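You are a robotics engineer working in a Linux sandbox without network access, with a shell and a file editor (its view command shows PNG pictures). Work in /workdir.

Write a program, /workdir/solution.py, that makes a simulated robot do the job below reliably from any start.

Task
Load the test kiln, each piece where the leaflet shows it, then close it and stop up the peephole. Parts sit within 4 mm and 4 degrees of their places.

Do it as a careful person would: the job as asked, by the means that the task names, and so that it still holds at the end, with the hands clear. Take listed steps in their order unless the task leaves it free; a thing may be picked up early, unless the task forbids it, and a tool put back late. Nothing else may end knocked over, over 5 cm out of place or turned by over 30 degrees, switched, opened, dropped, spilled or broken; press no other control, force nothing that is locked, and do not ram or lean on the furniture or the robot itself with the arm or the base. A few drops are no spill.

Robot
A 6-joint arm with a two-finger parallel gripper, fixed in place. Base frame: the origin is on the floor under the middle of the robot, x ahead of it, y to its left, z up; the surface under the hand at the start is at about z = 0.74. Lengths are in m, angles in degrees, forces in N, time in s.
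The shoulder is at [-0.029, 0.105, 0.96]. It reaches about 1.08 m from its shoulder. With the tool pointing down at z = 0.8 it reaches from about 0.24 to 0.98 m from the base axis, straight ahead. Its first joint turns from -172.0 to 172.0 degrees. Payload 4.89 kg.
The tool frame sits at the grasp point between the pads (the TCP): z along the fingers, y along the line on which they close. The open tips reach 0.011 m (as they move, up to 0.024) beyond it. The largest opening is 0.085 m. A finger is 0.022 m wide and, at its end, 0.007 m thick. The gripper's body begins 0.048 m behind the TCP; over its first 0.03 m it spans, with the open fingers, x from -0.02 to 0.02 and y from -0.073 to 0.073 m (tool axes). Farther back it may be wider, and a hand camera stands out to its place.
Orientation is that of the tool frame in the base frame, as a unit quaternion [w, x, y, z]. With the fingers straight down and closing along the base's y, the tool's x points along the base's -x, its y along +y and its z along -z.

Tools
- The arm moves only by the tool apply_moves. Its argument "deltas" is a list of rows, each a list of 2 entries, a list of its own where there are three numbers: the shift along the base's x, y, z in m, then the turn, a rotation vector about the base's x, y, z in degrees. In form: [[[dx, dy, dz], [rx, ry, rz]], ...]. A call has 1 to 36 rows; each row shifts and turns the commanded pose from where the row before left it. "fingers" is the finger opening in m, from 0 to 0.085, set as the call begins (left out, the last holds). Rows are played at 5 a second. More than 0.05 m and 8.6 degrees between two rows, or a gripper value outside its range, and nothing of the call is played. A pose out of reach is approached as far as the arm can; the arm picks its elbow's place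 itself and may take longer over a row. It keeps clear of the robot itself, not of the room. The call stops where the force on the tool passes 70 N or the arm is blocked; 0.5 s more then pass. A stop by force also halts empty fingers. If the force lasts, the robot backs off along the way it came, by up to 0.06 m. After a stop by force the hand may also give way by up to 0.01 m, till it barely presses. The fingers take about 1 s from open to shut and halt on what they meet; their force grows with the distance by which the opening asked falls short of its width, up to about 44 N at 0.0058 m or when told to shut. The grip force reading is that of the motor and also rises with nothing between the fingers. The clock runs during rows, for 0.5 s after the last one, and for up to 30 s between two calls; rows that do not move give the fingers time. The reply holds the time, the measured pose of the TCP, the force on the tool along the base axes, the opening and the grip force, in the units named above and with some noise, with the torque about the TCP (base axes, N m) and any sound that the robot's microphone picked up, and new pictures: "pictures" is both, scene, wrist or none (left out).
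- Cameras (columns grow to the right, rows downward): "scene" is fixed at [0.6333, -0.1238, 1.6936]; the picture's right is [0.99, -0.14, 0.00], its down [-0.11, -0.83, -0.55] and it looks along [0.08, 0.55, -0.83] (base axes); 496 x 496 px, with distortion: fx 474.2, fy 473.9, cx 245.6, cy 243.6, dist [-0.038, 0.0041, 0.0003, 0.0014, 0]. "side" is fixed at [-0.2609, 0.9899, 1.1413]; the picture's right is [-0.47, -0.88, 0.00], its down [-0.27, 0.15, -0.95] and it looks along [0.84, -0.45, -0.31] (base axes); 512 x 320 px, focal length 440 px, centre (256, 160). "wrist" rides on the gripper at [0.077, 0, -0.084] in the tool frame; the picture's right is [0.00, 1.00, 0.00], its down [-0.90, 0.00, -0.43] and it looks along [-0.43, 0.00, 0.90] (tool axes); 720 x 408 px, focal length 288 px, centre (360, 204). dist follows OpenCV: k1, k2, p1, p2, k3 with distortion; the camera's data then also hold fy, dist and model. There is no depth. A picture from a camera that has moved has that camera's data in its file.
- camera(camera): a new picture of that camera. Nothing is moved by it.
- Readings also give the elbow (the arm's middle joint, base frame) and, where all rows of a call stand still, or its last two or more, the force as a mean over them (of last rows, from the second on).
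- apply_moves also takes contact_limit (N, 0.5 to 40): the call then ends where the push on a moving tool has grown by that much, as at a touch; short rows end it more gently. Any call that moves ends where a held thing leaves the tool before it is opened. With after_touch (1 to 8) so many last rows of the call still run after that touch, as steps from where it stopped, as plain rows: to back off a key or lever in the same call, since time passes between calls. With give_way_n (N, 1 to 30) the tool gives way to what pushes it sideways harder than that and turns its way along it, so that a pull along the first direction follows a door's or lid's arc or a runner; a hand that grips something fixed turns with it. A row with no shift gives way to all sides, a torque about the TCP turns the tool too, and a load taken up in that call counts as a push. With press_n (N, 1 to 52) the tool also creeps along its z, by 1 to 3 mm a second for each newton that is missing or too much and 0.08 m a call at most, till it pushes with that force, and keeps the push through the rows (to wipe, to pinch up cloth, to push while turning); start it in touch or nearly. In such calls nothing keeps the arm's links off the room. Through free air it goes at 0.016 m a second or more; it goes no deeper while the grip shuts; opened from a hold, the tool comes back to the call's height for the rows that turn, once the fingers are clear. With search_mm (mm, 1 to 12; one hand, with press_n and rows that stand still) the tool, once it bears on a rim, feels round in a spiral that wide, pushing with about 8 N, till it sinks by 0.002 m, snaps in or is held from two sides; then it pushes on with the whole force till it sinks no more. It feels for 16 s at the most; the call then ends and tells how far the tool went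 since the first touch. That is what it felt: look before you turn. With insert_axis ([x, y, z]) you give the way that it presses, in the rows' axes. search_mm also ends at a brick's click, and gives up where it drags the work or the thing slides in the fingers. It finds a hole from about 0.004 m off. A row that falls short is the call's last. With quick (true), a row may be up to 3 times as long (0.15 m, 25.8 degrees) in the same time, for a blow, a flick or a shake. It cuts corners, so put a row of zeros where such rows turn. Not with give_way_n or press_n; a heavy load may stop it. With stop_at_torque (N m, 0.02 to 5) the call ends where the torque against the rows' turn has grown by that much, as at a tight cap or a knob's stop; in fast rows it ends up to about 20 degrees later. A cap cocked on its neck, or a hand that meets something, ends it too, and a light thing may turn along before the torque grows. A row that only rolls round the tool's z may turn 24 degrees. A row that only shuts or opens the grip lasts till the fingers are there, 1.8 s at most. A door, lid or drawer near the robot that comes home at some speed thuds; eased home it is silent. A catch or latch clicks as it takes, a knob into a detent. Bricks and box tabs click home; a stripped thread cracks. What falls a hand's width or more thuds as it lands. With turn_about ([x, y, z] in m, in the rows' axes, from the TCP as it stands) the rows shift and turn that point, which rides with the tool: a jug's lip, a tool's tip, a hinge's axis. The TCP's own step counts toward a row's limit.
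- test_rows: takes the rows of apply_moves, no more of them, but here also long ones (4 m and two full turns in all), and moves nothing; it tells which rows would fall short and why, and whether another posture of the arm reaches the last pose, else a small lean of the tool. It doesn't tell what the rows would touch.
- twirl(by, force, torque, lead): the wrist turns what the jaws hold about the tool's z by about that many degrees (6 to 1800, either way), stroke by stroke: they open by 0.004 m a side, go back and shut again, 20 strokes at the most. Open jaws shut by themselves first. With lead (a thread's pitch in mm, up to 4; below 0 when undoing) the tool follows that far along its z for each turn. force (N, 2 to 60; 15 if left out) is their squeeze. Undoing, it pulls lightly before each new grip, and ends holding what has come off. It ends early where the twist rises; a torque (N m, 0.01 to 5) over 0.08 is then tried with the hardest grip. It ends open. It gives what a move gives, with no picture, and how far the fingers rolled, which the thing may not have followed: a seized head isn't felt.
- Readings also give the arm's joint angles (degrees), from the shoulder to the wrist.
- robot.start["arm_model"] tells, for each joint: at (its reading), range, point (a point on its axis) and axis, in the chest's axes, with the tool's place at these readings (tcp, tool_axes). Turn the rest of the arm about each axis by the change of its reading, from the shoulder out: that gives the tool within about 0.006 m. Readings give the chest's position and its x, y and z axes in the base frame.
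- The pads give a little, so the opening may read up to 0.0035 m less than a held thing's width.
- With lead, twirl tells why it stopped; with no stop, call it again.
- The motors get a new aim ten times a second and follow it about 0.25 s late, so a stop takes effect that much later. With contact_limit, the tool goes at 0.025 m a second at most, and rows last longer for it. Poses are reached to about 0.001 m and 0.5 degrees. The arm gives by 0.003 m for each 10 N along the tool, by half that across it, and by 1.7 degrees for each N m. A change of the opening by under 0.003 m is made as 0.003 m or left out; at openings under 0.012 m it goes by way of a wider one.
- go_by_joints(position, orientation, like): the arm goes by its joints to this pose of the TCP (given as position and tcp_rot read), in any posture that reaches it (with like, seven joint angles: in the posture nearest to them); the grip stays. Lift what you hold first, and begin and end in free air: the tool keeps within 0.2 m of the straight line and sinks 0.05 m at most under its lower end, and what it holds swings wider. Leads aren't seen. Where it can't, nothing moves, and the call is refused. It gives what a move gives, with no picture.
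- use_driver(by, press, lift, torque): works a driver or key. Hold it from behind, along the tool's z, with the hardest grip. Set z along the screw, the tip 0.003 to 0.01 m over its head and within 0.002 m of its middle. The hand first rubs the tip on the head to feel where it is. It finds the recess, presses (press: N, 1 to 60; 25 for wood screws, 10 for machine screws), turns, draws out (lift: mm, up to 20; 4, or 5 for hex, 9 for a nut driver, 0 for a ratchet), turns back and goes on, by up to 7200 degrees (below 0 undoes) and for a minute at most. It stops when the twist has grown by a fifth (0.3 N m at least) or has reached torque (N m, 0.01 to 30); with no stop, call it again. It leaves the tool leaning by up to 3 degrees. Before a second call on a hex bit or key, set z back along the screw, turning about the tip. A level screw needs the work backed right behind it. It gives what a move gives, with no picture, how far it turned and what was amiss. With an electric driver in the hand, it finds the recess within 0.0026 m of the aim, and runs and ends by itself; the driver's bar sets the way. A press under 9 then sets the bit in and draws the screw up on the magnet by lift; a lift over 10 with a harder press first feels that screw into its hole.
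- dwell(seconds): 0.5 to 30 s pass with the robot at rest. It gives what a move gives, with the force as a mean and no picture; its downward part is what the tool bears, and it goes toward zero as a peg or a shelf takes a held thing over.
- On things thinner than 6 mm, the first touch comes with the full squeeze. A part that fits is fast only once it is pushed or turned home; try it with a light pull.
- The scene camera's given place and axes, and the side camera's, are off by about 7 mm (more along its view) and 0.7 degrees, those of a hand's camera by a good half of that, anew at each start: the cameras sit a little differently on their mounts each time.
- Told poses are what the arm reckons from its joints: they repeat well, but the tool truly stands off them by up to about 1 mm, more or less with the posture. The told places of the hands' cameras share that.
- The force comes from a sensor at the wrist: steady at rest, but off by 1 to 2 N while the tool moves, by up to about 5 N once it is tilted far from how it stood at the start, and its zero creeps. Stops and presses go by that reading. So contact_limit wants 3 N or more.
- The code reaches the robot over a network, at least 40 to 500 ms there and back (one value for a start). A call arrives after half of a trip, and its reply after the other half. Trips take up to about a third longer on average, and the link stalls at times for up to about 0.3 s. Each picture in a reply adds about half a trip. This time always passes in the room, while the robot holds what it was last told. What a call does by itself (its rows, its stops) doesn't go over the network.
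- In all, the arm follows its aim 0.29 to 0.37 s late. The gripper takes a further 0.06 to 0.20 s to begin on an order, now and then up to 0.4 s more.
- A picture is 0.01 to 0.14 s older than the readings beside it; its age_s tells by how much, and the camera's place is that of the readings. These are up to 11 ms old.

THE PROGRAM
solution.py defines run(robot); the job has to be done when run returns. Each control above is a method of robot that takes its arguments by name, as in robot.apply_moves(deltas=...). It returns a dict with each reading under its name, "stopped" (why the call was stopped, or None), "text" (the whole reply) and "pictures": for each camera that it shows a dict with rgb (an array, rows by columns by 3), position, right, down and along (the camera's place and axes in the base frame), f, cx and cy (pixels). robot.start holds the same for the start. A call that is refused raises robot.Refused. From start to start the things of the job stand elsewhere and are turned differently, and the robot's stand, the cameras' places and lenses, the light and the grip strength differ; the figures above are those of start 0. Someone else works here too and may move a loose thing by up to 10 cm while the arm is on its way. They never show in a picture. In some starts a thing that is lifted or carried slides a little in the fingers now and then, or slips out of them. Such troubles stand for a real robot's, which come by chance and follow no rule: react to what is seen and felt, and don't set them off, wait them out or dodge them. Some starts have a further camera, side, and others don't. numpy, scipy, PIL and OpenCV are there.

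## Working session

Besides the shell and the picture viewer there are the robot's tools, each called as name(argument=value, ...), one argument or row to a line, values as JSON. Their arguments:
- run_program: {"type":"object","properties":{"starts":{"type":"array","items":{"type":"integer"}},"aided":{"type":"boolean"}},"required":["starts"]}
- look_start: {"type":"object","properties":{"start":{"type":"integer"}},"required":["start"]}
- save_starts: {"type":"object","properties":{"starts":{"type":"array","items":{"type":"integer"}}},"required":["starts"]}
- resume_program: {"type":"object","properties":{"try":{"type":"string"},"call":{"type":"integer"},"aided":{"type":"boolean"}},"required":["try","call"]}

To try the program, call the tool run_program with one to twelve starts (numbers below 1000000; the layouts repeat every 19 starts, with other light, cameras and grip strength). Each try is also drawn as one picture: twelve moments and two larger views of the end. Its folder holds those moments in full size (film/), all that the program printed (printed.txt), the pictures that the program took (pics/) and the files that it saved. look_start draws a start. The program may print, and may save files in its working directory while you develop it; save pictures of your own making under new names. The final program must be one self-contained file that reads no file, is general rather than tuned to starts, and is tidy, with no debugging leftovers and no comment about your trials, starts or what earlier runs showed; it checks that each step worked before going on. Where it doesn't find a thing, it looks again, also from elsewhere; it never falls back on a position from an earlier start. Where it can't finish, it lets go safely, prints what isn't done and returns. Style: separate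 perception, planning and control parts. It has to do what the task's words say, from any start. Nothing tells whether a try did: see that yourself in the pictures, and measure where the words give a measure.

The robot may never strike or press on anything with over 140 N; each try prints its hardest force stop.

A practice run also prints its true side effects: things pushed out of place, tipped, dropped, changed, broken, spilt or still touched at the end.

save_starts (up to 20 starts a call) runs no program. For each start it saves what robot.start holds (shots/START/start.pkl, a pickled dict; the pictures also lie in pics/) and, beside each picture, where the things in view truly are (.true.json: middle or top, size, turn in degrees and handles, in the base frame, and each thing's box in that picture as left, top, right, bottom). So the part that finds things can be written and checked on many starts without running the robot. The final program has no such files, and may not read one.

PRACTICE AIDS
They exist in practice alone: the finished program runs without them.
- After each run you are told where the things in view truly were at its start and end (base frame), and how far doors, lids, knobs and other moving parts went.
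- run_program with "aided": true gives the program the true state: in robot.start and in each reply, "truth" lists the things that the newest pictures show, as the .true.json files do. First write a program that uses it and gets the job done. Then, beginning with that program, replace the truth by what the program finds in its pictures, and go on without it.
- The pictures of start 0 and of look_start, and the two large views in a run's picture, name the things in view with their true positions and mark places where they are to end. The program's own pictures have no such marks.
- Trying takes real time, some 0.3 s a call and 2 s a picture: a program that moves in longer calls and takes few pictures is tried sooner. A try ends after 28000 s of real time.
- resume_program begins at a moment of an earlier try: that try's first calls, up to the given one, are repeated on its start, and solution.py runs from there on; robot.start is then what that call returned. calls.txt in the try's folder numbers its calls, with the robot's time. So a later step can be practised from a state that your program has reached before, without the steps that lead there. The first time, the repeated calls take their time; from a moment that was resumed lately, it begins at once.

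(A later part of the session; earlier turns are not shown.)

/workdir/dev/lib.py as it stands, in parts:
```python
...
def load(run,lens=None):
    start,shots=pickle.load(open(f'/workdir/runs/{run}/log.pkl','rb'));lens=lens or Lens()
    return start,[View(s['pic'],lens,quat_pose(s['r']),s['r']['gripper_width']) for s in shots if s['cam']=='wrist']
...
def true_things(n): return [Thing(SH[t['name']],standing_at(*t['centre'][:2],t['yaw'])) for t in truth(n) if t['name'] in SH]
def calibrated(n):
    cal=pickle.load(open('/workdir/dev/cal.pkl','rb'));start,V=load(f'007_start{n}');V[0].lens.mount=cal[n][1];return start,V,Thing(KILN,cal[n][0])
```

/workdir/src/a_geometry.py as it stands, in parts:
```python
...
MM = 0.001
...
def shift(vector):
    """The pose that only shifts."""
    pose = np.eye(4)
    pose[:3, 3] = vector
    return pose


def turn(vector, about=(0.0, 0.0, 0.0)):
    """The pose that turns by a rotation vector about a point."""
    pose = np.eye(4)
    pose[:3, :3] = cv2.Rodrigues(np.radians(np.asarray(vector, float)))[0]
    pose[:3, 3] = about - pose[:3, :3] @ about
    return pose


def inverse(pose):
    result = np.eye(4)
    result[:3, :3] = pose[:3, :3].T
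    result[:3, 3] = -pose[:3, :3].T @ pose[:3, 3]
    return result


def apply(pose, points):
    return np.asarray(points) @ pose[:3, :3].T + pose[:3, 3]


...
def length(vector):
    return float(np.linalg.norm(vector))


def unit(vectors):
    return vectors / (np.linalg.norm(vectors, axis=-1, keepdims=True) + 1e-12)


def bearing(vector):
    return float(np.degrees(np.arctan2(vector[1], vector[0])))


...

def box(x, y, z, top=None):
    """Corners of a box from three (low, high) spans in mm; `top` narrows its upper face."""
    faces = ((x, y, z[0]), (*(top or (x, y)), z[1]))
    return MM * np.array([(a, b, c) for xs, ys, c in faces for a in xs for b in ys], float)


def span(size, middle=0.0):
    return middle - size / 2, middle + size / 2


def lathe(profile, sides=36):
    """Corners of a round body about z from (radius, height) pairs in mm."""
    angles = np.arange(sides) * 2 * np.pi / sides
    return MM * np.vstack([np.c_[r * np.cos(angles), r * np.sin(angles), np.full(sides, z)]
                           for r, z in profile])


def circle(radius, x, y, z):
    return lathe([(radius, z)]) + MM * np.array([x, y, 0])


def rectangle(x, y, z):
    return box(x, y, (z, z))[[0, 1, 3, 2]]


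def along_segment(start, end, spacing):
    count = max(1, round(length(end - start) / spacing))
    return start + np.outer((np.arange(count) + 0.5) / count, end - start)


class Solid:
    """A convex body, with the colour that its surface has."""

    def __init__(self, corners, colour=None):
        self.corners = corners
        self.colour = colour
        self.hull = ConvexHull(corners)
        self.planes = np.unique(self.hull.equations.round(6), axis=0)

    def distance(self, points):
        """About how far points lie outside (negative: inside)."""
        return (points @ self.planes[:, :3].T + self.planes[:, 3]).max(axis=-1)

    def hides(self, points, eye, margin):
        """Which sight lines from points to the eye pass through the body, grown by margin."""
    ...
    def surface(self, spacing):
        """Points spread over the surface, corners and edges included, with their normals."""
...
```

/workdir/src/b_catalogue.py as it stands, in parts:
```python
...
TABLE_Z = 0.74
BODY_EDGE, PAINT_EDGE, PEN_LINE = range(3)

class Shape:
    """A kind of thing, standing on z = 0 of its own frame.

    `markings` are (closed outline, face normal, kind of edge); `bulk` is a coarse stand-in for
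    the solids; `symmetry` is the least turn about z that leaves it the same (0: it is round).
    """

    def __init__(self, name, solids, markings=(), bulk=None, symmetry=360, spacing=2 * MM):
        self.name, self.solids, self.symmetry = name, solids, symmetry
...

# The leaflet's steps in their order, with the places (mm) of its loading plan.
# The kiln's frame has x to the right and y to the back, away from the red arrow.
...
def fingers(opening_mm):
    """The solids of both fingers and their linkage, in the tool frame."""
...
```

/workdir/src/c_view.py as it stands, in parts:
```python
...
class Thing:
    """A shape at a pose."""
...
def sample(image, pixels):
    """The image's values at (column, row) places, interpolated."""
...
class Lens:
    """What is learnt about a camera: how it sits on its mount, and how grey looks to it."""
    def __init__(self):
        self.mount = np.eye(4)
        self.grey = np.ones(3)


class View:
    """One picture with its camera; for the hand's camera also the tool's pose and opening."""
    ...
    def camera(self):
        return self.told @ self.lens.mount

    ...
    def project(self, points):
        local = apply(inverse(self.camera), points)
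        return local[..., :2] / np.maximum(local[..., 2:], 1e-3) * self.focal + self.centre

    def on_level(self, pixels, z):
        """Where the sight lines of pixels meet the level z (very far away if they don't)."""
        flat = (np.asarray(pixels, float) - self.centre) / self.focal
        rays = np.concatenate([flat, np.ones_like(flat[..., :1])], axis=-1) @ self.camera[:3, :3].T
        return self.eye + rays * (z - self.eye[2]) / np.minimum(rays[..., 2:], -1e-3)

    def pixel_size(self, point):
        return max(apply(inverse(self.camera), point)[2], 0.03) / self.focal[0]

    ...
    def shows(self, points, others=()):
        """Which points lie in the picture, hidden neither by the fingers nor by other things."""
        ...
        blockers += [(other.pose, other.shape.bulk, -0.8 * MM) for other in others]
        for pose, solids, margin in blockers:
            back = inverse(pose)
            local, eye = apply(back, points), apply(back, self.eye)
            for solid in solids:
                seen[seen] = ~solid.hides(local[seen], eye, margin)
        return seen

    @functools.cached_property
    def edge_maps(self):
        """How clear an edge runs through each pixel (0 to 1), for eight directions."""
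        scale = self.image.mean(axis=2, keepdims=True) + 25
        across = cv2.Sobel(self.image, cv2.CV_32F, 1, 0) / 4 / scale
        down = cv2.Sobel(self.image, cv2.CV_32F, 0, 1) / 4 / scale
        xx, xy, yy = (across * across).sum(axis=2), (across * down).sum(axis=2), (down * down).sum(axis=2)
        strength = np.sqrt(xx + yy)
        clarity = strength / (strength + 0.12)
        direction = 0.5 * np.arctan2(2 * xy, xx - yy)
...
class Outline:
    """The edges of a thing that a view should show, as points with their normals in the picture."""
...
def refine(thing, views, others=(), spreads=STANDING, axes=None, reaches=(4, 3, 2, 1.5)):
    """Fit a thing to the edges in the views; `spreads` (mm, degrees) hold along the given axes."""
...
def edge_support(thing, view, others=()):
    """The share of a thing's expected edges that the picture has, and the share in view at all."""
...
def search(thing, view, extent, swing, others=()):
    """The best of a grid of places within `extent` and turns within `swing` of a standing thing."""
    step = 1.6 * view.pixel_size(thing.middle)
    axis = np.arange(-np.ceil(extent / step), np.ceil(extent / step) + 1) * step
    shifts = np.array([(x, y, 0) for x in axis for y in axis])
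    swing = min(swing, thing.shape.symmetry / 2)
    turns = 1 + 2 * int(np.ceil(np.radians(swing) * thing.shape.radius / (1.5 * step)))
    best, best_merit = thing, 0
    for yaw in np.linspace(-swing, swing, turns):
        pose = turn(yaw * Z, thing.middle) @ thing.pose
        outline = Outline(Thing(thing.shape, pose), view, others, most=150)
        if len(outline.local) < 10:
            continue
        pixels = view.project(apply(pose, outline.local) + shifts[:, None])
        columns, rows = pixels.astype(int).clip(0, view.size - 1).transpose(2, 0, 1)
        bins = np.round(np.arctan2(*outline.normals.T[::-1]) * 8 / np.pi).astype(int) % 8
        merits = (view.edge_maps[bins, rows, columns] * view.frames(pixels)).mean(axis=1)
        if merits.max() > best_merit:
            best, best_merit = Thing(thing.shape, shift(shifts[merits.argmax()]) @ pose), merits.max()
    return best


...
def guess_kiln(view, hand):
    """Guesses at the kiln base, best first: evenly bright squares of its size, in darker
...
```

View /workdir/view/a.png

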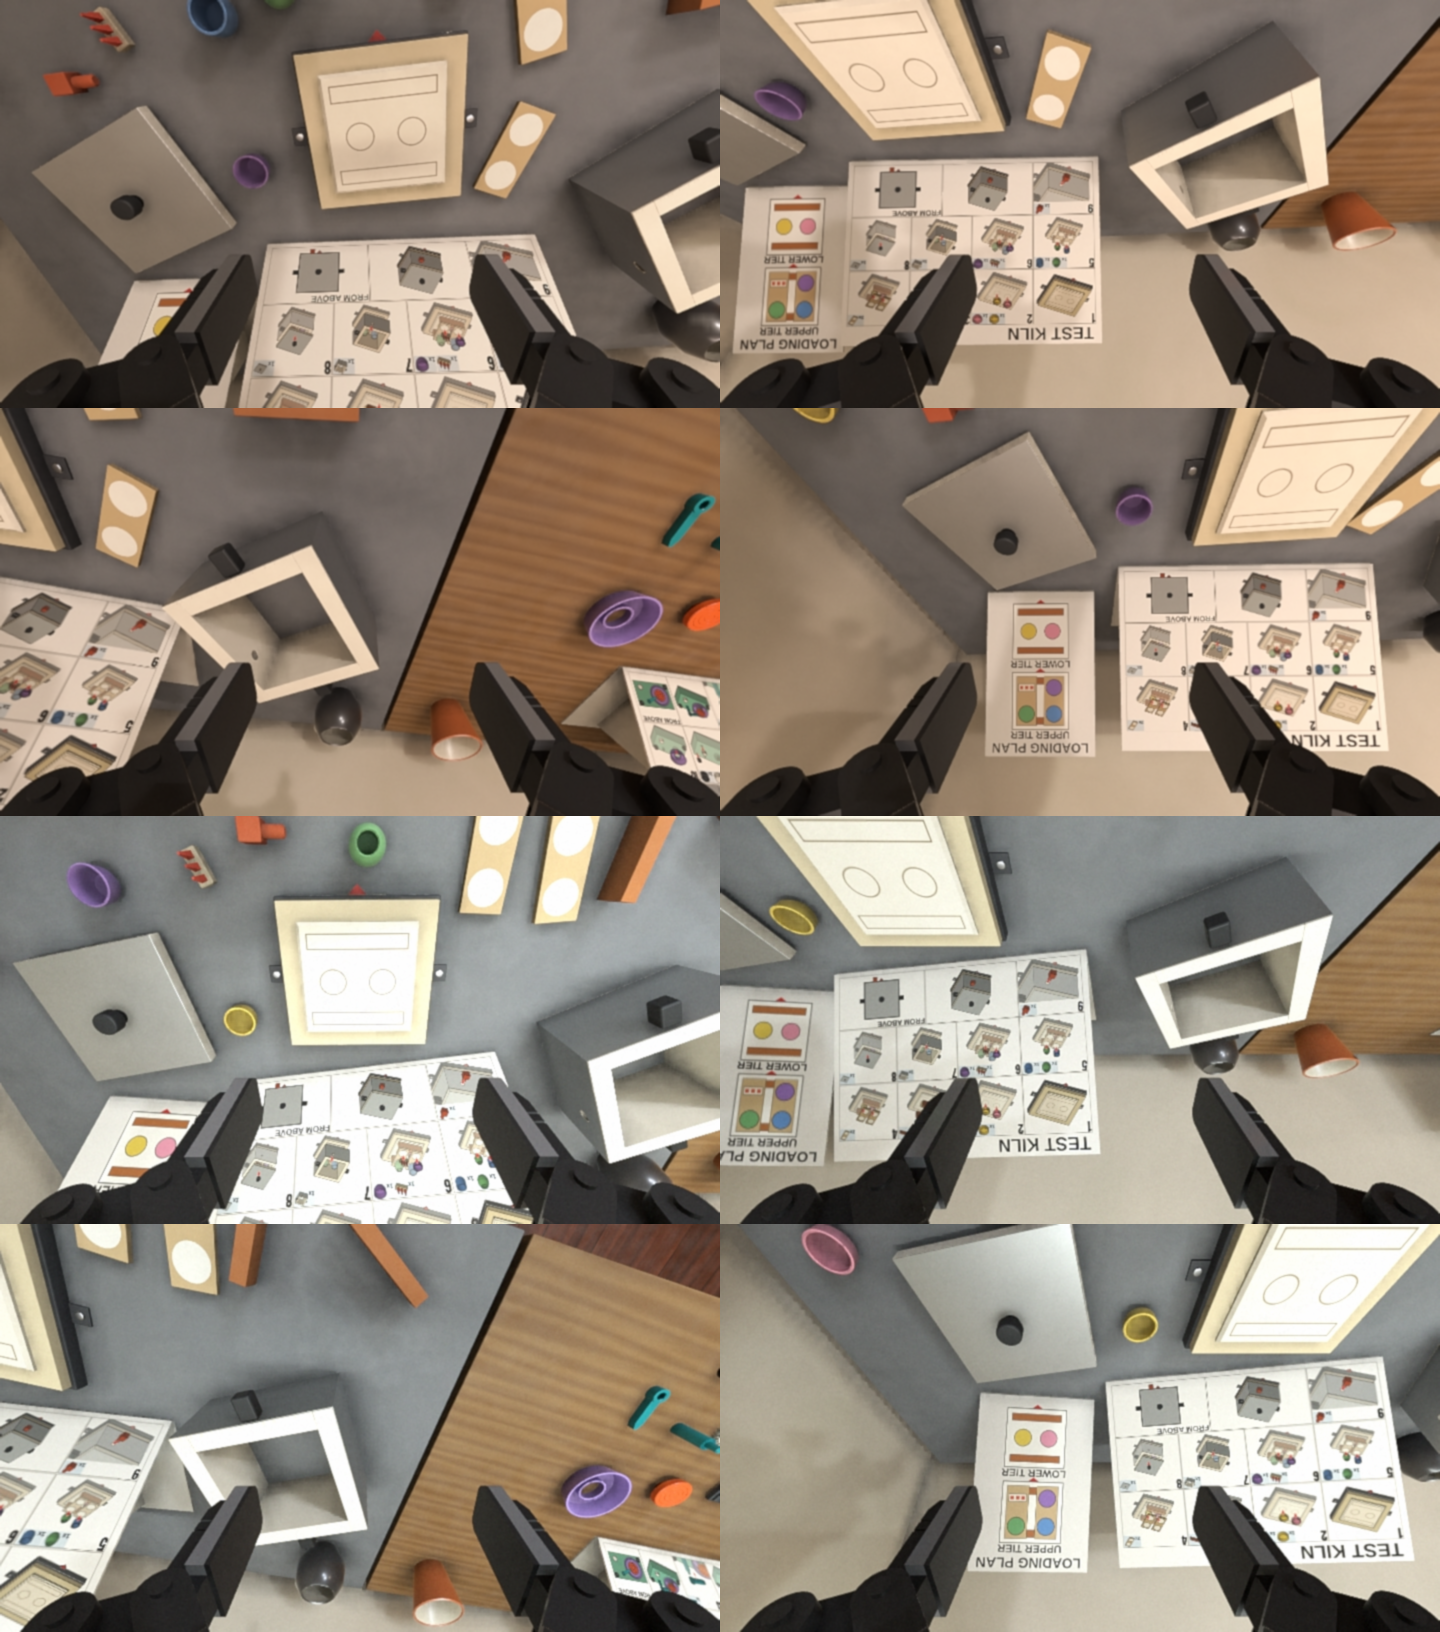

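```bash
cd /workdir && python - <<'E'
s=open('src/a_geometry.py').read()
s=s.replace('''    """A convex body, with the colour that its surface has."""

    def __init__(self, corners, colour=None):
        self.corners = corners
        self.colour = colour
''','''    """A convex body."""

    def __init__(self, corners):
        self.corners = corners
''')
s=s.replace('''def box(x, y''','''def wrap(angle, period=360):
    """The angle nearest to zero that differs from this one by whole periods."""
    return (angle + period / 2) % period - period / 2


def level_grid(half_x, half_y, cell, z=0.0):
    """Points on a level, in rows along x."""
    x, y = (np.arange(-round(half / cell), round(half / cell) + 1) * cell for half in (half_x, half_y))
    return np.stack(np.broadcast_arrays(x, y[:, None], z), axis=-1)


def box(x, y''')
open('src/a_geometry.py','w').write(s)

s=open('src/b_catalogue.py').read()
a=s.index('class Shape:');b=s.index('# The leaflet\'s steps')
s=s[:a]+'''# Hue, its tolerance and the span of saturation, with the table's grey taken as neutral.
HUES = {"pink": (349, 14, 0.18, 0.58), "red": (7, 13, 0.3, 1), "orange": (14, 8, 0.35, 1),
        "brown": (25, 8, 0.35, 1), "yellow": (49, 13, 0.38, 1), "green": (115, 35, 0.15, 1),
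        "blue": (216, 22, 0.2, 1), "purple": (274, 26, 0.15, 1)}


class Shape:
    """A kind of thing, standing on z = 0 of its own frame.

    It is known by its `tinted` solids, which have the `colour` and are sought in their section at
    `level` (mm). `markings` are (closed outline, face normal, kind of edge); `bulk` is a coarse
    stand-in for all solids; `symmetry` is the least turn about z that leaves it the same (0: round).
    """

    def __init__(self, name, colour, level, tinted, plain=(), markings=(), bulk=(), symmetry=360, spacing=3):
        self.name, self.colour, self.level, self.symmetry = name, colour, level * MM, symmetry
        self.tinted = [Solid(corners) for corners in tinted]
        self.solids = self.tinted + [Solid(corners) for corners in plain]
        self.bulk = [Solid(corners) for corners in bulk] or self.solids
        self.corners = np.vstack([solid.corners for solid in self.bulk])
        self.height = self.corners[:, 2].max()
        self.middle = (self.corners.min(axis=0) + self.corners.max(axis=0)) / 2
        self.radius = np.linalg.norm(self.corners[:, :2], axis=1).max()
        self.edges = self._sample_edges(markings, spacing * MM)
        self.skin = self._sample_skin(2 * spacing * MM)
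        self.shell = np.vstack([solid.surface(3 * spacing * MM)[0] for solid in self.bulk])

    def _exposed(self, points, solid):
        others = [other.distance(points) for other in self.solids if other is not solid]
        return np.min(others, axis=0) > 0.3 * MM if others else np.ones(len(points), bool)

    def _sample_edges(self, markings, spacing):
        """Rows of point, direction, the two face normals and the kind of edge."""
        def rows(start, end, first, second, kind):
            return [(*point, *unit(end - start), *first, *second, kind)
                    for point in along_segment(start, end, spacing)]

        found = []
        for solid in self.solids:
            own = np.array([row for edge in solid.edges() for row in rows(*edge, BODY_EDGE)])
            found.append(own[self._exposed(own[:, :3], solid)])
        for outline, normal, kind in markings:
            for start, end in zip(outline, np.roll(outline, -1, axis=0)):
                found.append(np.array(rows(start, end, normal, normal, kind)))
        return np.vstack(found)

    def _sample_skin(self, spacing):
        """Rows of point and normal, well inside the faces that show the colour."""
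        found = []
        for solid in self.tinted:
            points, normals = solid.surface(spacing)
            points += 0.1 * (solid.corners.mean(axis=0) - points) * (1 - np.abs(normals))
            found.append(np.c_[points, normals][self._exposed(points, solid)])
        skin = np.vstack(found)
        return skin[skin[:, 5] > 0.3] if self.colour == "pale" else skin


def pot(name, colour, profile, mouth):
    radius, height = max(r for r, _ in profile), profile[-1][1]
    return Shape(name, colour, height / 2, [lathe(profile)],
                 markings=[(circle(mouth, 0, 0, height), Z, PAINT_EDGE)],
                 bulk=[lathe([(radius, 0), (radius, height)], 16)], symmetry=0)


def peg(profile, x, z, sides=36):
    """A round body along y from (radius, y) pairs in mm."""
    return lathe(profile, sides)[:, [0, 2, 1]] + MM * np.array([x, 0, z])


def tent(name, width):
    """A folded card that stands with its ridge along x."""
    return Shape(name, "pale", 1, [box(span(width), span(280), (0, 265), (span(width), span(1)))],
                 symmetry=180, spacing=10)


LEDGE, FLOOR = 35, 43
DISH_PROFILE = [(14, 0), (17.5, 3), (20, 7), (21.6, 13), (22, 22)]
PEEPHOLE_RIMS = [(peg([(8, -95)], 36, 74), -Y, PAINT_EDGE), (peg([(8, -73)], 36, 74), Y, PAINT_EDGE)]
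FRONT_ARROW = MM * np.array([0, -106, 2])

KILN = Shape(
    "kiln base", "pale", LEDGE - 1, [box(span(190), span(190), (21, LEDGE))],
    [box(span(196), span(196), (0, 21)),
     np.vstack([box(span(144), span(144), (LEDGE, 39)), rectangle(span(136), span(136), FLOOR)])],
    [(circle(16.4, x, 0, FLOOR + 0.4), Z, PEN_LINE) for x in (-31, 31)]
    + [(rectangle(span(120.7), span(17.7, y), FLOOR + 0.4), Z, PEN_LINE) for y in (-50, 50)],
    symmetry=180, spacing=4)
PINK_DISH = pot("pink dish", "pink", DISH_PROFILE, 19)
YELLOW_DISH = pot("yellow dish", "yellow", DISH_PROFILE, 19)
CUP = pot("blue cup", "blue", [(16, 0), (18.7, 3), (20, 8), (20, 38)], 17)
VASE = pot("green vase", "green", [(14, 0), (17.5, 4), (20, 10), (21, 18), (19.8, 28), (17, 36), (14, 42)], 11)
BOWL = pot("purple bowl", "purple", [(14, 0), (17.5, 4), (20.5, 10), (22.5, 18), (23, 28)], 20)
PROP = Shape("prop", "brown", 30, [box(span(120), span(18), (0, 38))], symmetry=180)
SHELF = Shape("shelf", "pale", 7, [box(span(52), span(124), (0, 8))],
              markings=[(circle(21, 0, y, 8.4), Z, PAINT_EDGE) for y in (-33, 33)], symmetry=180)
CONE_PACK = Shape(
    "cone pack", "red", 15,
    [box(span(8, x), span(8), (12, 36), (span(2.5, x), span(2.5))) for x in (-13, 0, 13)],
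    [box(span(41.6), span(17.8), (0, 12))],
    bulk=[box(span(42), span(18), (0, 12)), box(span(34), span(8), (12, 36), (span(29), span(3)))],
    symmetry=180, spacing=1.5)
WALL = Shape(
    "wall section", "pale", 109,
    [box(span(190), span(22, y), (0, 110)) for y in (-84, 84)]
    + [box(span(22, x), span(146), (0, 110)) for x in (-84, 84)],
    [box(span(30, x), span(24), (82, 97)) for x in (-110, 110)], PEEPHOLE_RIMS, spacing=4)
LID = Shape(
    "lid", "black", 45, [lathe([(15.7, 35), (15.7, 50), (14.5, 52)])],
    [box(span(190), span(190), (7, 25)), lathe([(10.4, 25), (10.4, 35)])],
    bulk=[box(span(190), span(190), (7, 25)), box(span(142), span(142), (0, 7)),
          lathe([(16, 25), (16, 52)], 16)], symmetry=90)
BUNG = Shape(
    "bung", "orange", 14,
    [box(span(23.6), (-24.8, -0.5), (0, 23.6)), peg([(7, -0.5), (7, 22), (5, 25)], 0, 12)],
    bulk=[box(span(24), (-25, -0.5), (0, 24)), peg([(7, -0.5), (7, 25)], 0, 12, 8)], spacing=1.5)
LEAFLET, PLAN_CARD = tent("leaflet", 420), tent("loading plan", 200)

'''+s[b:]
open('src/b_catalogue.py','w').write(s)

s=open('src/c_view.py').read()
s=s.replace('''    @functools.cached_property
    def edge_maps''','''    def tint(self, colour):
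        """How surely each pixel has this colour (0 to 1)."""
        hue, saturation, value = self.shades
        if colour == "pale":
            return np.clip((value - 1.1) / 0.4, 0, 1) * (saturation < 0.48)
        if colour == "black":
            return np.clip((0.9 - value) / 0.35, 0, 1) * (saturation < 0.25)
        if colour == "grey":
            return np.float32((value > 0.55) & (value < 1.45) & (saturation < 0.08))
        middle, tolerance, least, most = HUES[colour]
        return np.float32((np.abs(wrap(hue - middle)) < tolerance) & (saturation > least)
                          & (saturation < most) & (value > 0.25))

    @functools.cached_property
    def shades(self):
        return cv2.split(cv2.cvtColor(np.float32((self.image + 3) / self.lens.grey), cv2.COLOR_RGB2HSV))

    @functools.cached_property
    def clear(self):
        """1 for the pixels that look down past the fingers."""
        pixels = np.stack(np.meshgrid(*map(np.arange, self.size)), axis=-1)
        mask = np.float32(np.linalg.norm(self.on_level(pixels, TABLE_Z) - self.eye, axis=-1) < 2)
        for solid in self.fingers:
            outline = cv2.convexHull(np.int32(self.project(apply(self.tool, solid.corners)).clip(-5e3, 5e3)))
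            cv2.fillConvexPoly(mask, outline, 0)
        return cv2.erode(mask, np.ones((7, 7)))

    def from_above(self, values, grid):
        """Pixel values laid out on a grid of level points; 0 where the view doesn't show them."""
        steps = np.c_[grid[0, 1] - grid[0, 0], grid[1, 0] - grid[0, 0], grid[0, 0] - self.eye]
        matrix = np.vstack([np.c_[np.diag(self.focal), self.centre - 0.5], Z]) @ self.camera[:3, :3].T @ steps
        return cv2.warpPerspective(values * self.clear, matrix, grid.shape[1::-1],
                                   flags=cv2.INTER_LINEAR | cv2.WARP_INVERSE_MAP)

    @functools.cached_property
    def edge_maps''')
s=s.replace("self.grey = np.ones(3)","self.grey = np.full(3, 110.0)")
s=s.replace('''    axis = np.arange(-np.ceil(extent / step), np.ceil(extent / step) + 1) * step
    shifts = np.array([(x, y, 0) for x in axis for y in axis])
''','''    shifts = level_grid(extent, extent, step).reshape(-1, 3)
''')
s+='''def measure_grey(kiln, views):
    """How the table around the kiln looks to the camera."""
    points = apply(kiln.pose, level_grid(0.3, 0.15, 0.01)).reshape(-1, 3)
    seen = [sample(view.image, view.project(points[view.shows(points, [kiln])])) for view in views]
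    return np.median(np.vstack(seen), axis=0) + 3


def colour_support(thing, view, others=()):
    """The share of a thing's coloured faces that has that colour in the picture."""
    points, normals = apply(thing.pose, thing.shape.skin[:, :3]), thing.shape.skin[:, 3:] @ thing.pose[:3, :3].T
    points = points[(unit(view.eye - points) * normals).sum(axis=1) > 0.3]
    points = points[view.shows(points, others)]
    return float(sample(view.tint(thing.shape.colour), view.project(points)).mean()) if len(points) > 2 else 0.5


def likeness(thing, views, others=()):
    """How well the views bear out a thing, from 0 to 1."""
    total = weight = 0.0
    for view in views:
        edges, share = edge_support(thing, view, others)
        if share > 0.15:
            total += share ** 2 * edges * min(1.0, 1.6 * colour_support(thing, view, others))
            weight += share ** 2
    return total / max(weight, 0.1)


@functools.cache
def footprint(shape, yaw, cell):
    """A filter that answers to the shape's coloured section, turned by yaw, in bare surroundings."""
    half = max(np.linalg.norm(solid.corners[:, :2], axis=1).max() for solid in shape.tinted) + 7 * cell
    points = apply(turn(-yaw * Z), level_grid(half, half, cell, shape.level))
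    gap = np.min([solid.distance(points) for solid in shape.tinted], axis=0)
    inside, around = gap <= 0, (gap > 2 * cell) & (gap < 6 * cell)
    return np.float32(inside / inside.sum() - around / around.sum())


def spots(shape, views, area, count):
    """Rough poses at which the views agree on the shape's colour, likeliest first."""
    frame, half_x, half_y = area
    cell = float(np.clip(shape.radius / 20, 2 * MM, 6 * MM))
    grid = apply(frame, level_grid(half_x, half_y, cell, shape.level))
    evidence = (sum(view.from_above(view.tint(shape.colour), grid) for view in views)
                / np.maximum(sum(view.from_above(1, grid) for view in views), 1))
    yaws = range(0, shape.symmetry or 1, 10)
    merits = np.stack([cv2.filter2D(evidence, -1, footprint(shape, yaw, cell)) for yaw in yaws])
    best = merits.max(axis=0)
    peaks = np.argwhere((best >= cv2.dilate(best, np.ones((15, 15)))) & (best > 0.12))
    peaks = sorted(map(tuple, peaks), key=lambda peak: -best[peak])[:count]
    return [shift(grid[peak] - shape.level * Z - frame[:3, 3]) @ frame @ turn(yaws[merits[:, *peak].argmax()] * Z)
            for peak in peaks]


def settle(guess, views, others=(), extent=8 * MM, swing=12):
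    """Fit a standing thing near a guess: coarsely in the best view, then finely in all that show it."""
    shares = np.array([Outline(guess, view, others, most=100).share for view in views])
    if shares.max() < 0.15:
        return guess
    best = views[np.argmax(shares ** 2 / [view.pixel_size(guess.middle) for view in views])]
    rough = search(guess, best, extent, swing, others)
    return refine(rough, [view for view, share in zip(views, shares) if share > 0.1], others, reaches=(3, 2, 1.5))


def find(shape, views, area, others=(), count=4):
    """Things of this shape that stand in the area, as (likeness, thing), likeliest first."""
    found = []
    for pose in spots(shape, views, area, count):
        for flip in (0, 180) if shape is BUNG else (0,):
            guess = Thing(shape, pose @ turn(flip * Z))
            thing = settle(guess, views, others, max(8 * MM, shape.radius / 10), 45 if shape is LID else 90 if shape is WALL else 15)
            found.append((likeness(thing, views, others), thing))
    return sorted(found, key=lambda entry: -entry[0])


'''
open('src/c_view.py','w').write(s)
E
cat > dev/t7.py <<'E'
exec(open('/workdir/dev/lib.py').read())
def err(t,T):
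    o=min((o for o in T if o.shape is t.shape),key=lambda o:length(o.middle-t.middle),default=None)
    if o is None: return 0,0
    return length(o.middle-t.middle)/MM, wrap(bearing(t.pose[:,0])-bearing(o.pose[:,0]),t.shape.symmetry) if t.shape.symmetry else 0
for n in map(int,sys.argv[1:]):
    start,V,k=calibrated(n);T=true_things(n);V[0].lens.grey=measure_grey(k,V[:6]);known=[k];t0=time.time();out=''
    for sh in (WALL,LID,PINK_DISH,YELLOW_DISH,CUP,VASE,BOWL,PROP,SHELF,CONE_PACK,BUNG):
        t=time.time();F=find(sh,V,(k.pose,.75,.4),known);c=2 if sh in(PROP,SHELF) else 1
        known+=[f[1] for f in F[:c]]
        out+=f'{sh.name[:5]} '+' '.join('%.2f(%.1f,%.0f)'%(s,*err(f,T)) for s,f in F[:c])+' /%.2f | '%(F[c][0] if len(F)>c else 0)
    print(n,round(time.time()-t0),out)
E
python dev/t7.py 0 1 2 3 4 5 > /tmp/o1 & python dev/t7.py 6 7 8 9 10 11 > /tmp/o2; wait; cat /tmp/o1 /tmp/o2
```

```text
0 11 wall  0.66(1.1,180) /0.29 | lid 0.77(0.9,-0) /0.23 | pink  0.83(0.6,0) /0.15 | yello 0.88(0.9,0) /0.12 | blue  0.84(0.8,0) /0.00 | green 0.71(0.9,0) /0.00 | purpl 0.64(0.5,0) /0.00 | prop 0.92(0.8,-0) 0.76(1.0,-1) /0.08 | shelf 0.93(0.7,-0) 0.92(0.6,-0) /0.34 | cone  0.69(0.5,0) /0.19 | bung 0.76(0.5,-0) /0.34 | 
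1 10 wall  0.66(1.7,0) /0.31 | lid 0.82(1.7,0) /0.31 | pink  0.85(1.7,0) /0.13 | yello 0.87(1.4,0) /0.12 | blue  0.86(1.6,0) /0.00 | green 0.71(2.1,0) /0.00 | purpl 0.69(1.4,0) /0.00 | prop 0.91(2.1,0) 0.87(2.2,-1) /0.25 | shelf 0.90(1.4,0) 0.89(1.3,-0) /0.37 | cone  0.70(1.4,0) /0.32 | bung 0.77(1.9,0) /0.39 | 
2 10 wall  0.65(0.4,0) /0.21 | lid 0.74(1.6,-0) /0.24 | pink  0.85(0.7,0) /0.14 | yello 0.81(1.8,0) /0.08 | blue  0.84(1.7,0) /0.00 | green 0.71(1.8,0) /0.00 | purpl 0.66(1.1,0) /0.00 | prop 0.81(0.4,0) 0.66(26.4,1) /0.29 | shelf 0.91(1.0,1) 0.83(0.9,0) /0.37 | cone  0.73(3.3,3) /0.44 | bung 0.74(2.3,1) /0.43 | 
3 10 wall  0.52(3.2,1) /0.31 | lid 0.57(1.9,1) /0.22 | pink  0.70(2.4,0) /0.21 | yello 0.77(2.6,0) /0.14 | blue  0.74(4.0,0) /0.00 | green 0.56(2.4,0) /0.00 | purpl 0.65(3.0,0) /0.00 | prop 0.58(3.4,0) 0.53(1.6,-1) /0.29 | shelf 0.78(1.8,1) 0.73(3.0,1) /0.36 | cone  0.53(3.5,1) /0.37 | bung 0.49(1.6,3) /0.38 | 
4 9 wall  0.63(1.5,-0) /0.26 | lid 0.81(0.8,0) /0.40 | pink  0.83(1.3,0) /0.14 | yello 0.85(1.2,0) /0.14 | blue  0.84(1.0,0) /0.00 | green 0.73(1.2,0) /0.00 | purpl 0.66(1.6,0) /0.00 | prop 0.94(1.6,0) 0.83(2.0,-0) /0.09 | shelf 0.91(1.2,0) 0.89(1.8,-0) /0.31 | cone  0.73(0.9,-0) /0.37 | bung 0.77(1.7,-1) /0.41 | 
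5 9 wall  0.68(1.5,-0) /0.31 | lid 0.82(0.3,1) /0.32 | pink  0.82(0.4,0) /0.22 | yello 0.80(0.4,0) /0.08 | blue  0.81(0.3,0) /0.00 | green 0.72(0.5,0) /0.00 | purpl 0.72(1.1,0) /0.00 | prop 0.92(0.7,-0) 0.77(0.9,-0) /0.09 | shelf 0.89(1.1,1) 0.84(1.1,0) /0.35 | cone  0.71(1.2,0) /0.35 | bung 0.77(0.4,0) /0.40 | 
6 12 wall  0.70(0.7,0) /0.19 | lid 0.79(1.2,-0) /0.26 | pink  0.86(1.0,0) /0.13 | yello 0.87(1.3,0) /0.13 | blue  0.84(0.8,0) /0.00 | green 0.69(1.1,0) /0.00 | purpl 0.78(0.7,0) /0.00 | prop 0.91(0.8,0) 0.08(883.8,-13) /0.08 | shelf 0.91(1.1,0) 0.90(0.9,-0) /0.44 | cone  0.74(1.2,-0) /0.31 | bung 0.76(2.0,0) /0.41 | 
7 10 wall  0.60(1.3,-90) /0.21 | lid 0.70(2.6,0) /0.22 | pink  0.78(1.9,0) /0.04 | yello 0.73(1.2,0) /0.04 | blue  0.75(1.3,0) /0.00 | green 0.52(1.7,0) /0.00 | purpl 0.61(1.3,0) /0.00 | prop 0.83(0.7,0) 0.81(1.4,-0) /0.05 | shelf 0.82(0.9,-0) 0.76(1.1,0) /0.27 | cone  0.64(1.9,0) /0.53 | bung 0.72(1.9,0) /0.44 | 
8 9 wall  0.60(2.8,-180) /0.31 | lid 0.73(1.1,-0) /0.20 | pink  0.77(2.2,0) /0.16 | yello 0.84(1.0,0) /0.10 | blue  0.73(1.2,0) /0.00 | green 0.69(1.0,0) /0.00 | purpl 0.65(0.8,0) /0.00 | prop 0.71(2.2,-1) 0.34(38.1,-3) /0.34 | shelf 0.85(2.6,0) 0.85(2.2,0) /0.34 | cone  0.58(0.8,-0) /0.20 | bung 0.75(2.2,0) /0.47 | 
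9 9 wall  0.61(0.2,-0) /0.29 | lid 0.70(1.5,-0) /0.27 | pink  0.84(1.2,0) /0.16 | yello 0.81(1.5,0) /0.11 | blue  0.87(0.9,0) /0.00 | green 0.65(1.3,0) /0.00 | purpl 0.64(0.4,0) /0.00 | prop 0.85(1.6,0) 0.76(2.4,-1) /0.32 | shelf 0.86(0.7,-0) 0.86(1.4,0) /0.32 | cone  0.65(1.2,0) /0.43 | bung 0.72(1.5,1) /0.45 | 
10 9 wall  0.71(2.5,-89) /0.27 | lid 0.76(1.2,0) /0.26 | pink  0.84(0.9,0) /0.07 | yello 0.86(0.7,0) /0.13 | blue  0.80(1.1,0) /0.00 | green 0.73(1.0,0) /0.00 | purpl 0.73(0.6,0) /0.00 | prop 0.84(2.0,0) 0.83(1.5,0) /0.23 | shelf 0.89(1.9,-0) 0.86(2.1,0) /0.37 | cone  0.70(0.9,0) /0.49 | bung 0.79(2.0,-0) /0.40 | 
11 8 wall  0.59(0.5,180) /0.29 | lid 0.82(1.9,0) /0.26 | pink  0.87(1.6,0) /0.13 | yello 0.89(1.8,0) /0.10 | blue  0.85(1.9,0) /0.00 | green 0.68(1.4,0) /0.00 | purpl 0.67(1.4,0) /0.00 | prop 0.85(1.4,1) 0.74(0.9,-0) /0.45 | shelf 0.90(1.4,1) 0.89(1.0,0) /0.38 | cone  0.66(2.4,-0) /0.54 | bung 0.69(1.4,-0) /0.46 | 
```

```bash
cd /workdir && cat > dev/t8.py <<'E'
exec(open('/workdir/dev/lib.py').read())
ims=[]
for n in (2,6,8):
    start,V,k=calibrated(n);T=true_things(n);V[0].lens.grey=measure_grey(k,V[:6])
    g=apply(k.pose,level_grid(.75,.4,.003,.03))
    ev=sum(v.from_above(v.tint('brown'),g) for v in V)/np.maximum(sum(v.from_above(1,g) for v in V),1)
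    cov=sum(v.from_above(1,g) for v in V)
    im=np.dstack([ev*255,ev*255,cov*25])[::-1]
    ims+=[cv2.resize(im,(720,408)),V[8].image]
    print([apply(inverse(k.pose),t.middle).round(2) for t in T if t.shape is PROP])
grid(ims,2,'view/a.png')
import numpy as np
for n in range(19):
    s=pickle.load(open(f'shots/{n}/start.pkl','rb'));k=guess_kiln(View(s['pictures']['scene'],Lens()),np.array(s['position']))[0]
    b=bearing(k.pose[:3,3]);k=max((k.pose@turn(a*Z) for a in(0,90,180,270)),key=lambda p:p[:3,1]@k.pose[:3,3])
    P=np.array([apply(inverse(k),t.middle) for t in true_things(n)]);print(n,len(P),k[:2,3].round(2),round(bearing(k[:,0])),P.min(0)[:2].round(2),P.max(0)[:2].round(2),'wall',[apply(inverse(k),t.middle)[:2].round(2) for t in true_things(n) if t.shape in (WALL,LID)])
E
python dev/t8.py
```

```text
[array([-0.41, -0.18,  0.02]), array([-0.41, -0.06,  0.02])]
[array([-0.41, -0.18,  0.02]), array([-0.42, -0.1 ,  0.02])]
[array([-0.39, -0.16,  0.02]), array([-0.44, -0.05,  0.02])]
0 13 [0.66 0.53] -45 [-0.42 -0.16] [0.47 0.14] wall [array([-0.42,  0.14]), array([0.33, 0.07])]
1 13 [0.6  0.59] -45 [-0.41 -0.15] [0.45 0.15] wall [array([-0.33,  0.09]), array([0.45, 0.05])]
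2 13 [0.65 0.56] -45 [-0.42 -0.18] [0.49 0.17] wall [array([-0.36,  0.17]), array([0.36, 0.08])]
3 13 [0.6  0.58] -45 [-0.43 -0.17] [0.49 0.16] wall [array([-0.39,  0.16]), array([0.36, 0.06])]
4 13 [0.68 0.51] -45 [-0.41 -0.18] [0.46 0.19] wall [array([-0.35,  0.09]), array([0.38, 0.09])]
5 13 [0.54 0.53] -45 [-0.45 -0.14] [0.51 0.16] wall [array([-0.39,  0.16]), array([0.34, 0.09])]
6 13 [0.64 0.6 ] -45 [-0.44 -0.21] [0.41 0.13] wall [array([-0.31,  0.05]), array([0.41, 0.02])]
7 13 [0.46 0.53] -45 [-0.46 -0.17] [0.51 0.15] wall [array([-0.37,  0.15]), array([0.33, 0.06])]
8 13 [0.64 0.56] -45 [-0.44 -0.16] [0.52 0.15] wall [array([-0.4 ,  0.15]), array([0.35, 0.06])]
9 13 [0.58 0.6 ] -44 [-0.34 -0.17] [0.44 0.18] wall [array([-0.29,  0.18]), array([0.38, 0.06])]
10 13 [0.54 0.5 ] -45 [-0.46 -0.15] [0.46 0.1 ] wall [array([-0.42,  0.1 ]), array([0.32, 0.07])]
11 13 [ 0.52 -0.47] -135 [-0.52 -0.18] [0.45 0.16] wall [array([-0.35,  0.13]), array([0.29, 0.05])]
12 13 [0.61 0.44] -45 [-0.5  -0.19] [0.47 0.15] wall [array([-0.35,  0.09]), array([0.32, 0.04])]
13 13 [0.64 0.49] -45 [-0.42 -0.17] [0.38 0.13] wall [array([-0.3 ,  0.08]), array([0.35, 0.06])]
14 13 [0.54 0.43] -45 [-0.53 -0.16] [0.53 0.18] wall [array([-0.42,  0.12]), array([0.33, 0.07])]
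15 13 [0.66 0.52] -45 [-0.45 -0.17] [0.48 0.11] wall [array([-0.27,  0.11]), array([0.44, 0.04])]
16 13 [0.78 0.47] -47 [-0.48 -0.2 ] [0.42 0.12] wall [array([-0.45,  0.12]), array([0.27, 0.03])]
17 13 [0.65 0.49] -45 [-0.43 -0.19] [0.48 0.14] wall [array([-0.4 ,  0.14]), array([0.38, 0.06])]
18 13 [0.58 0.56] -45 [-0.46 -0.17] [0.49 0.07] wall [array([-0.31,  0.07]), array([0.33, 0.05])]
```

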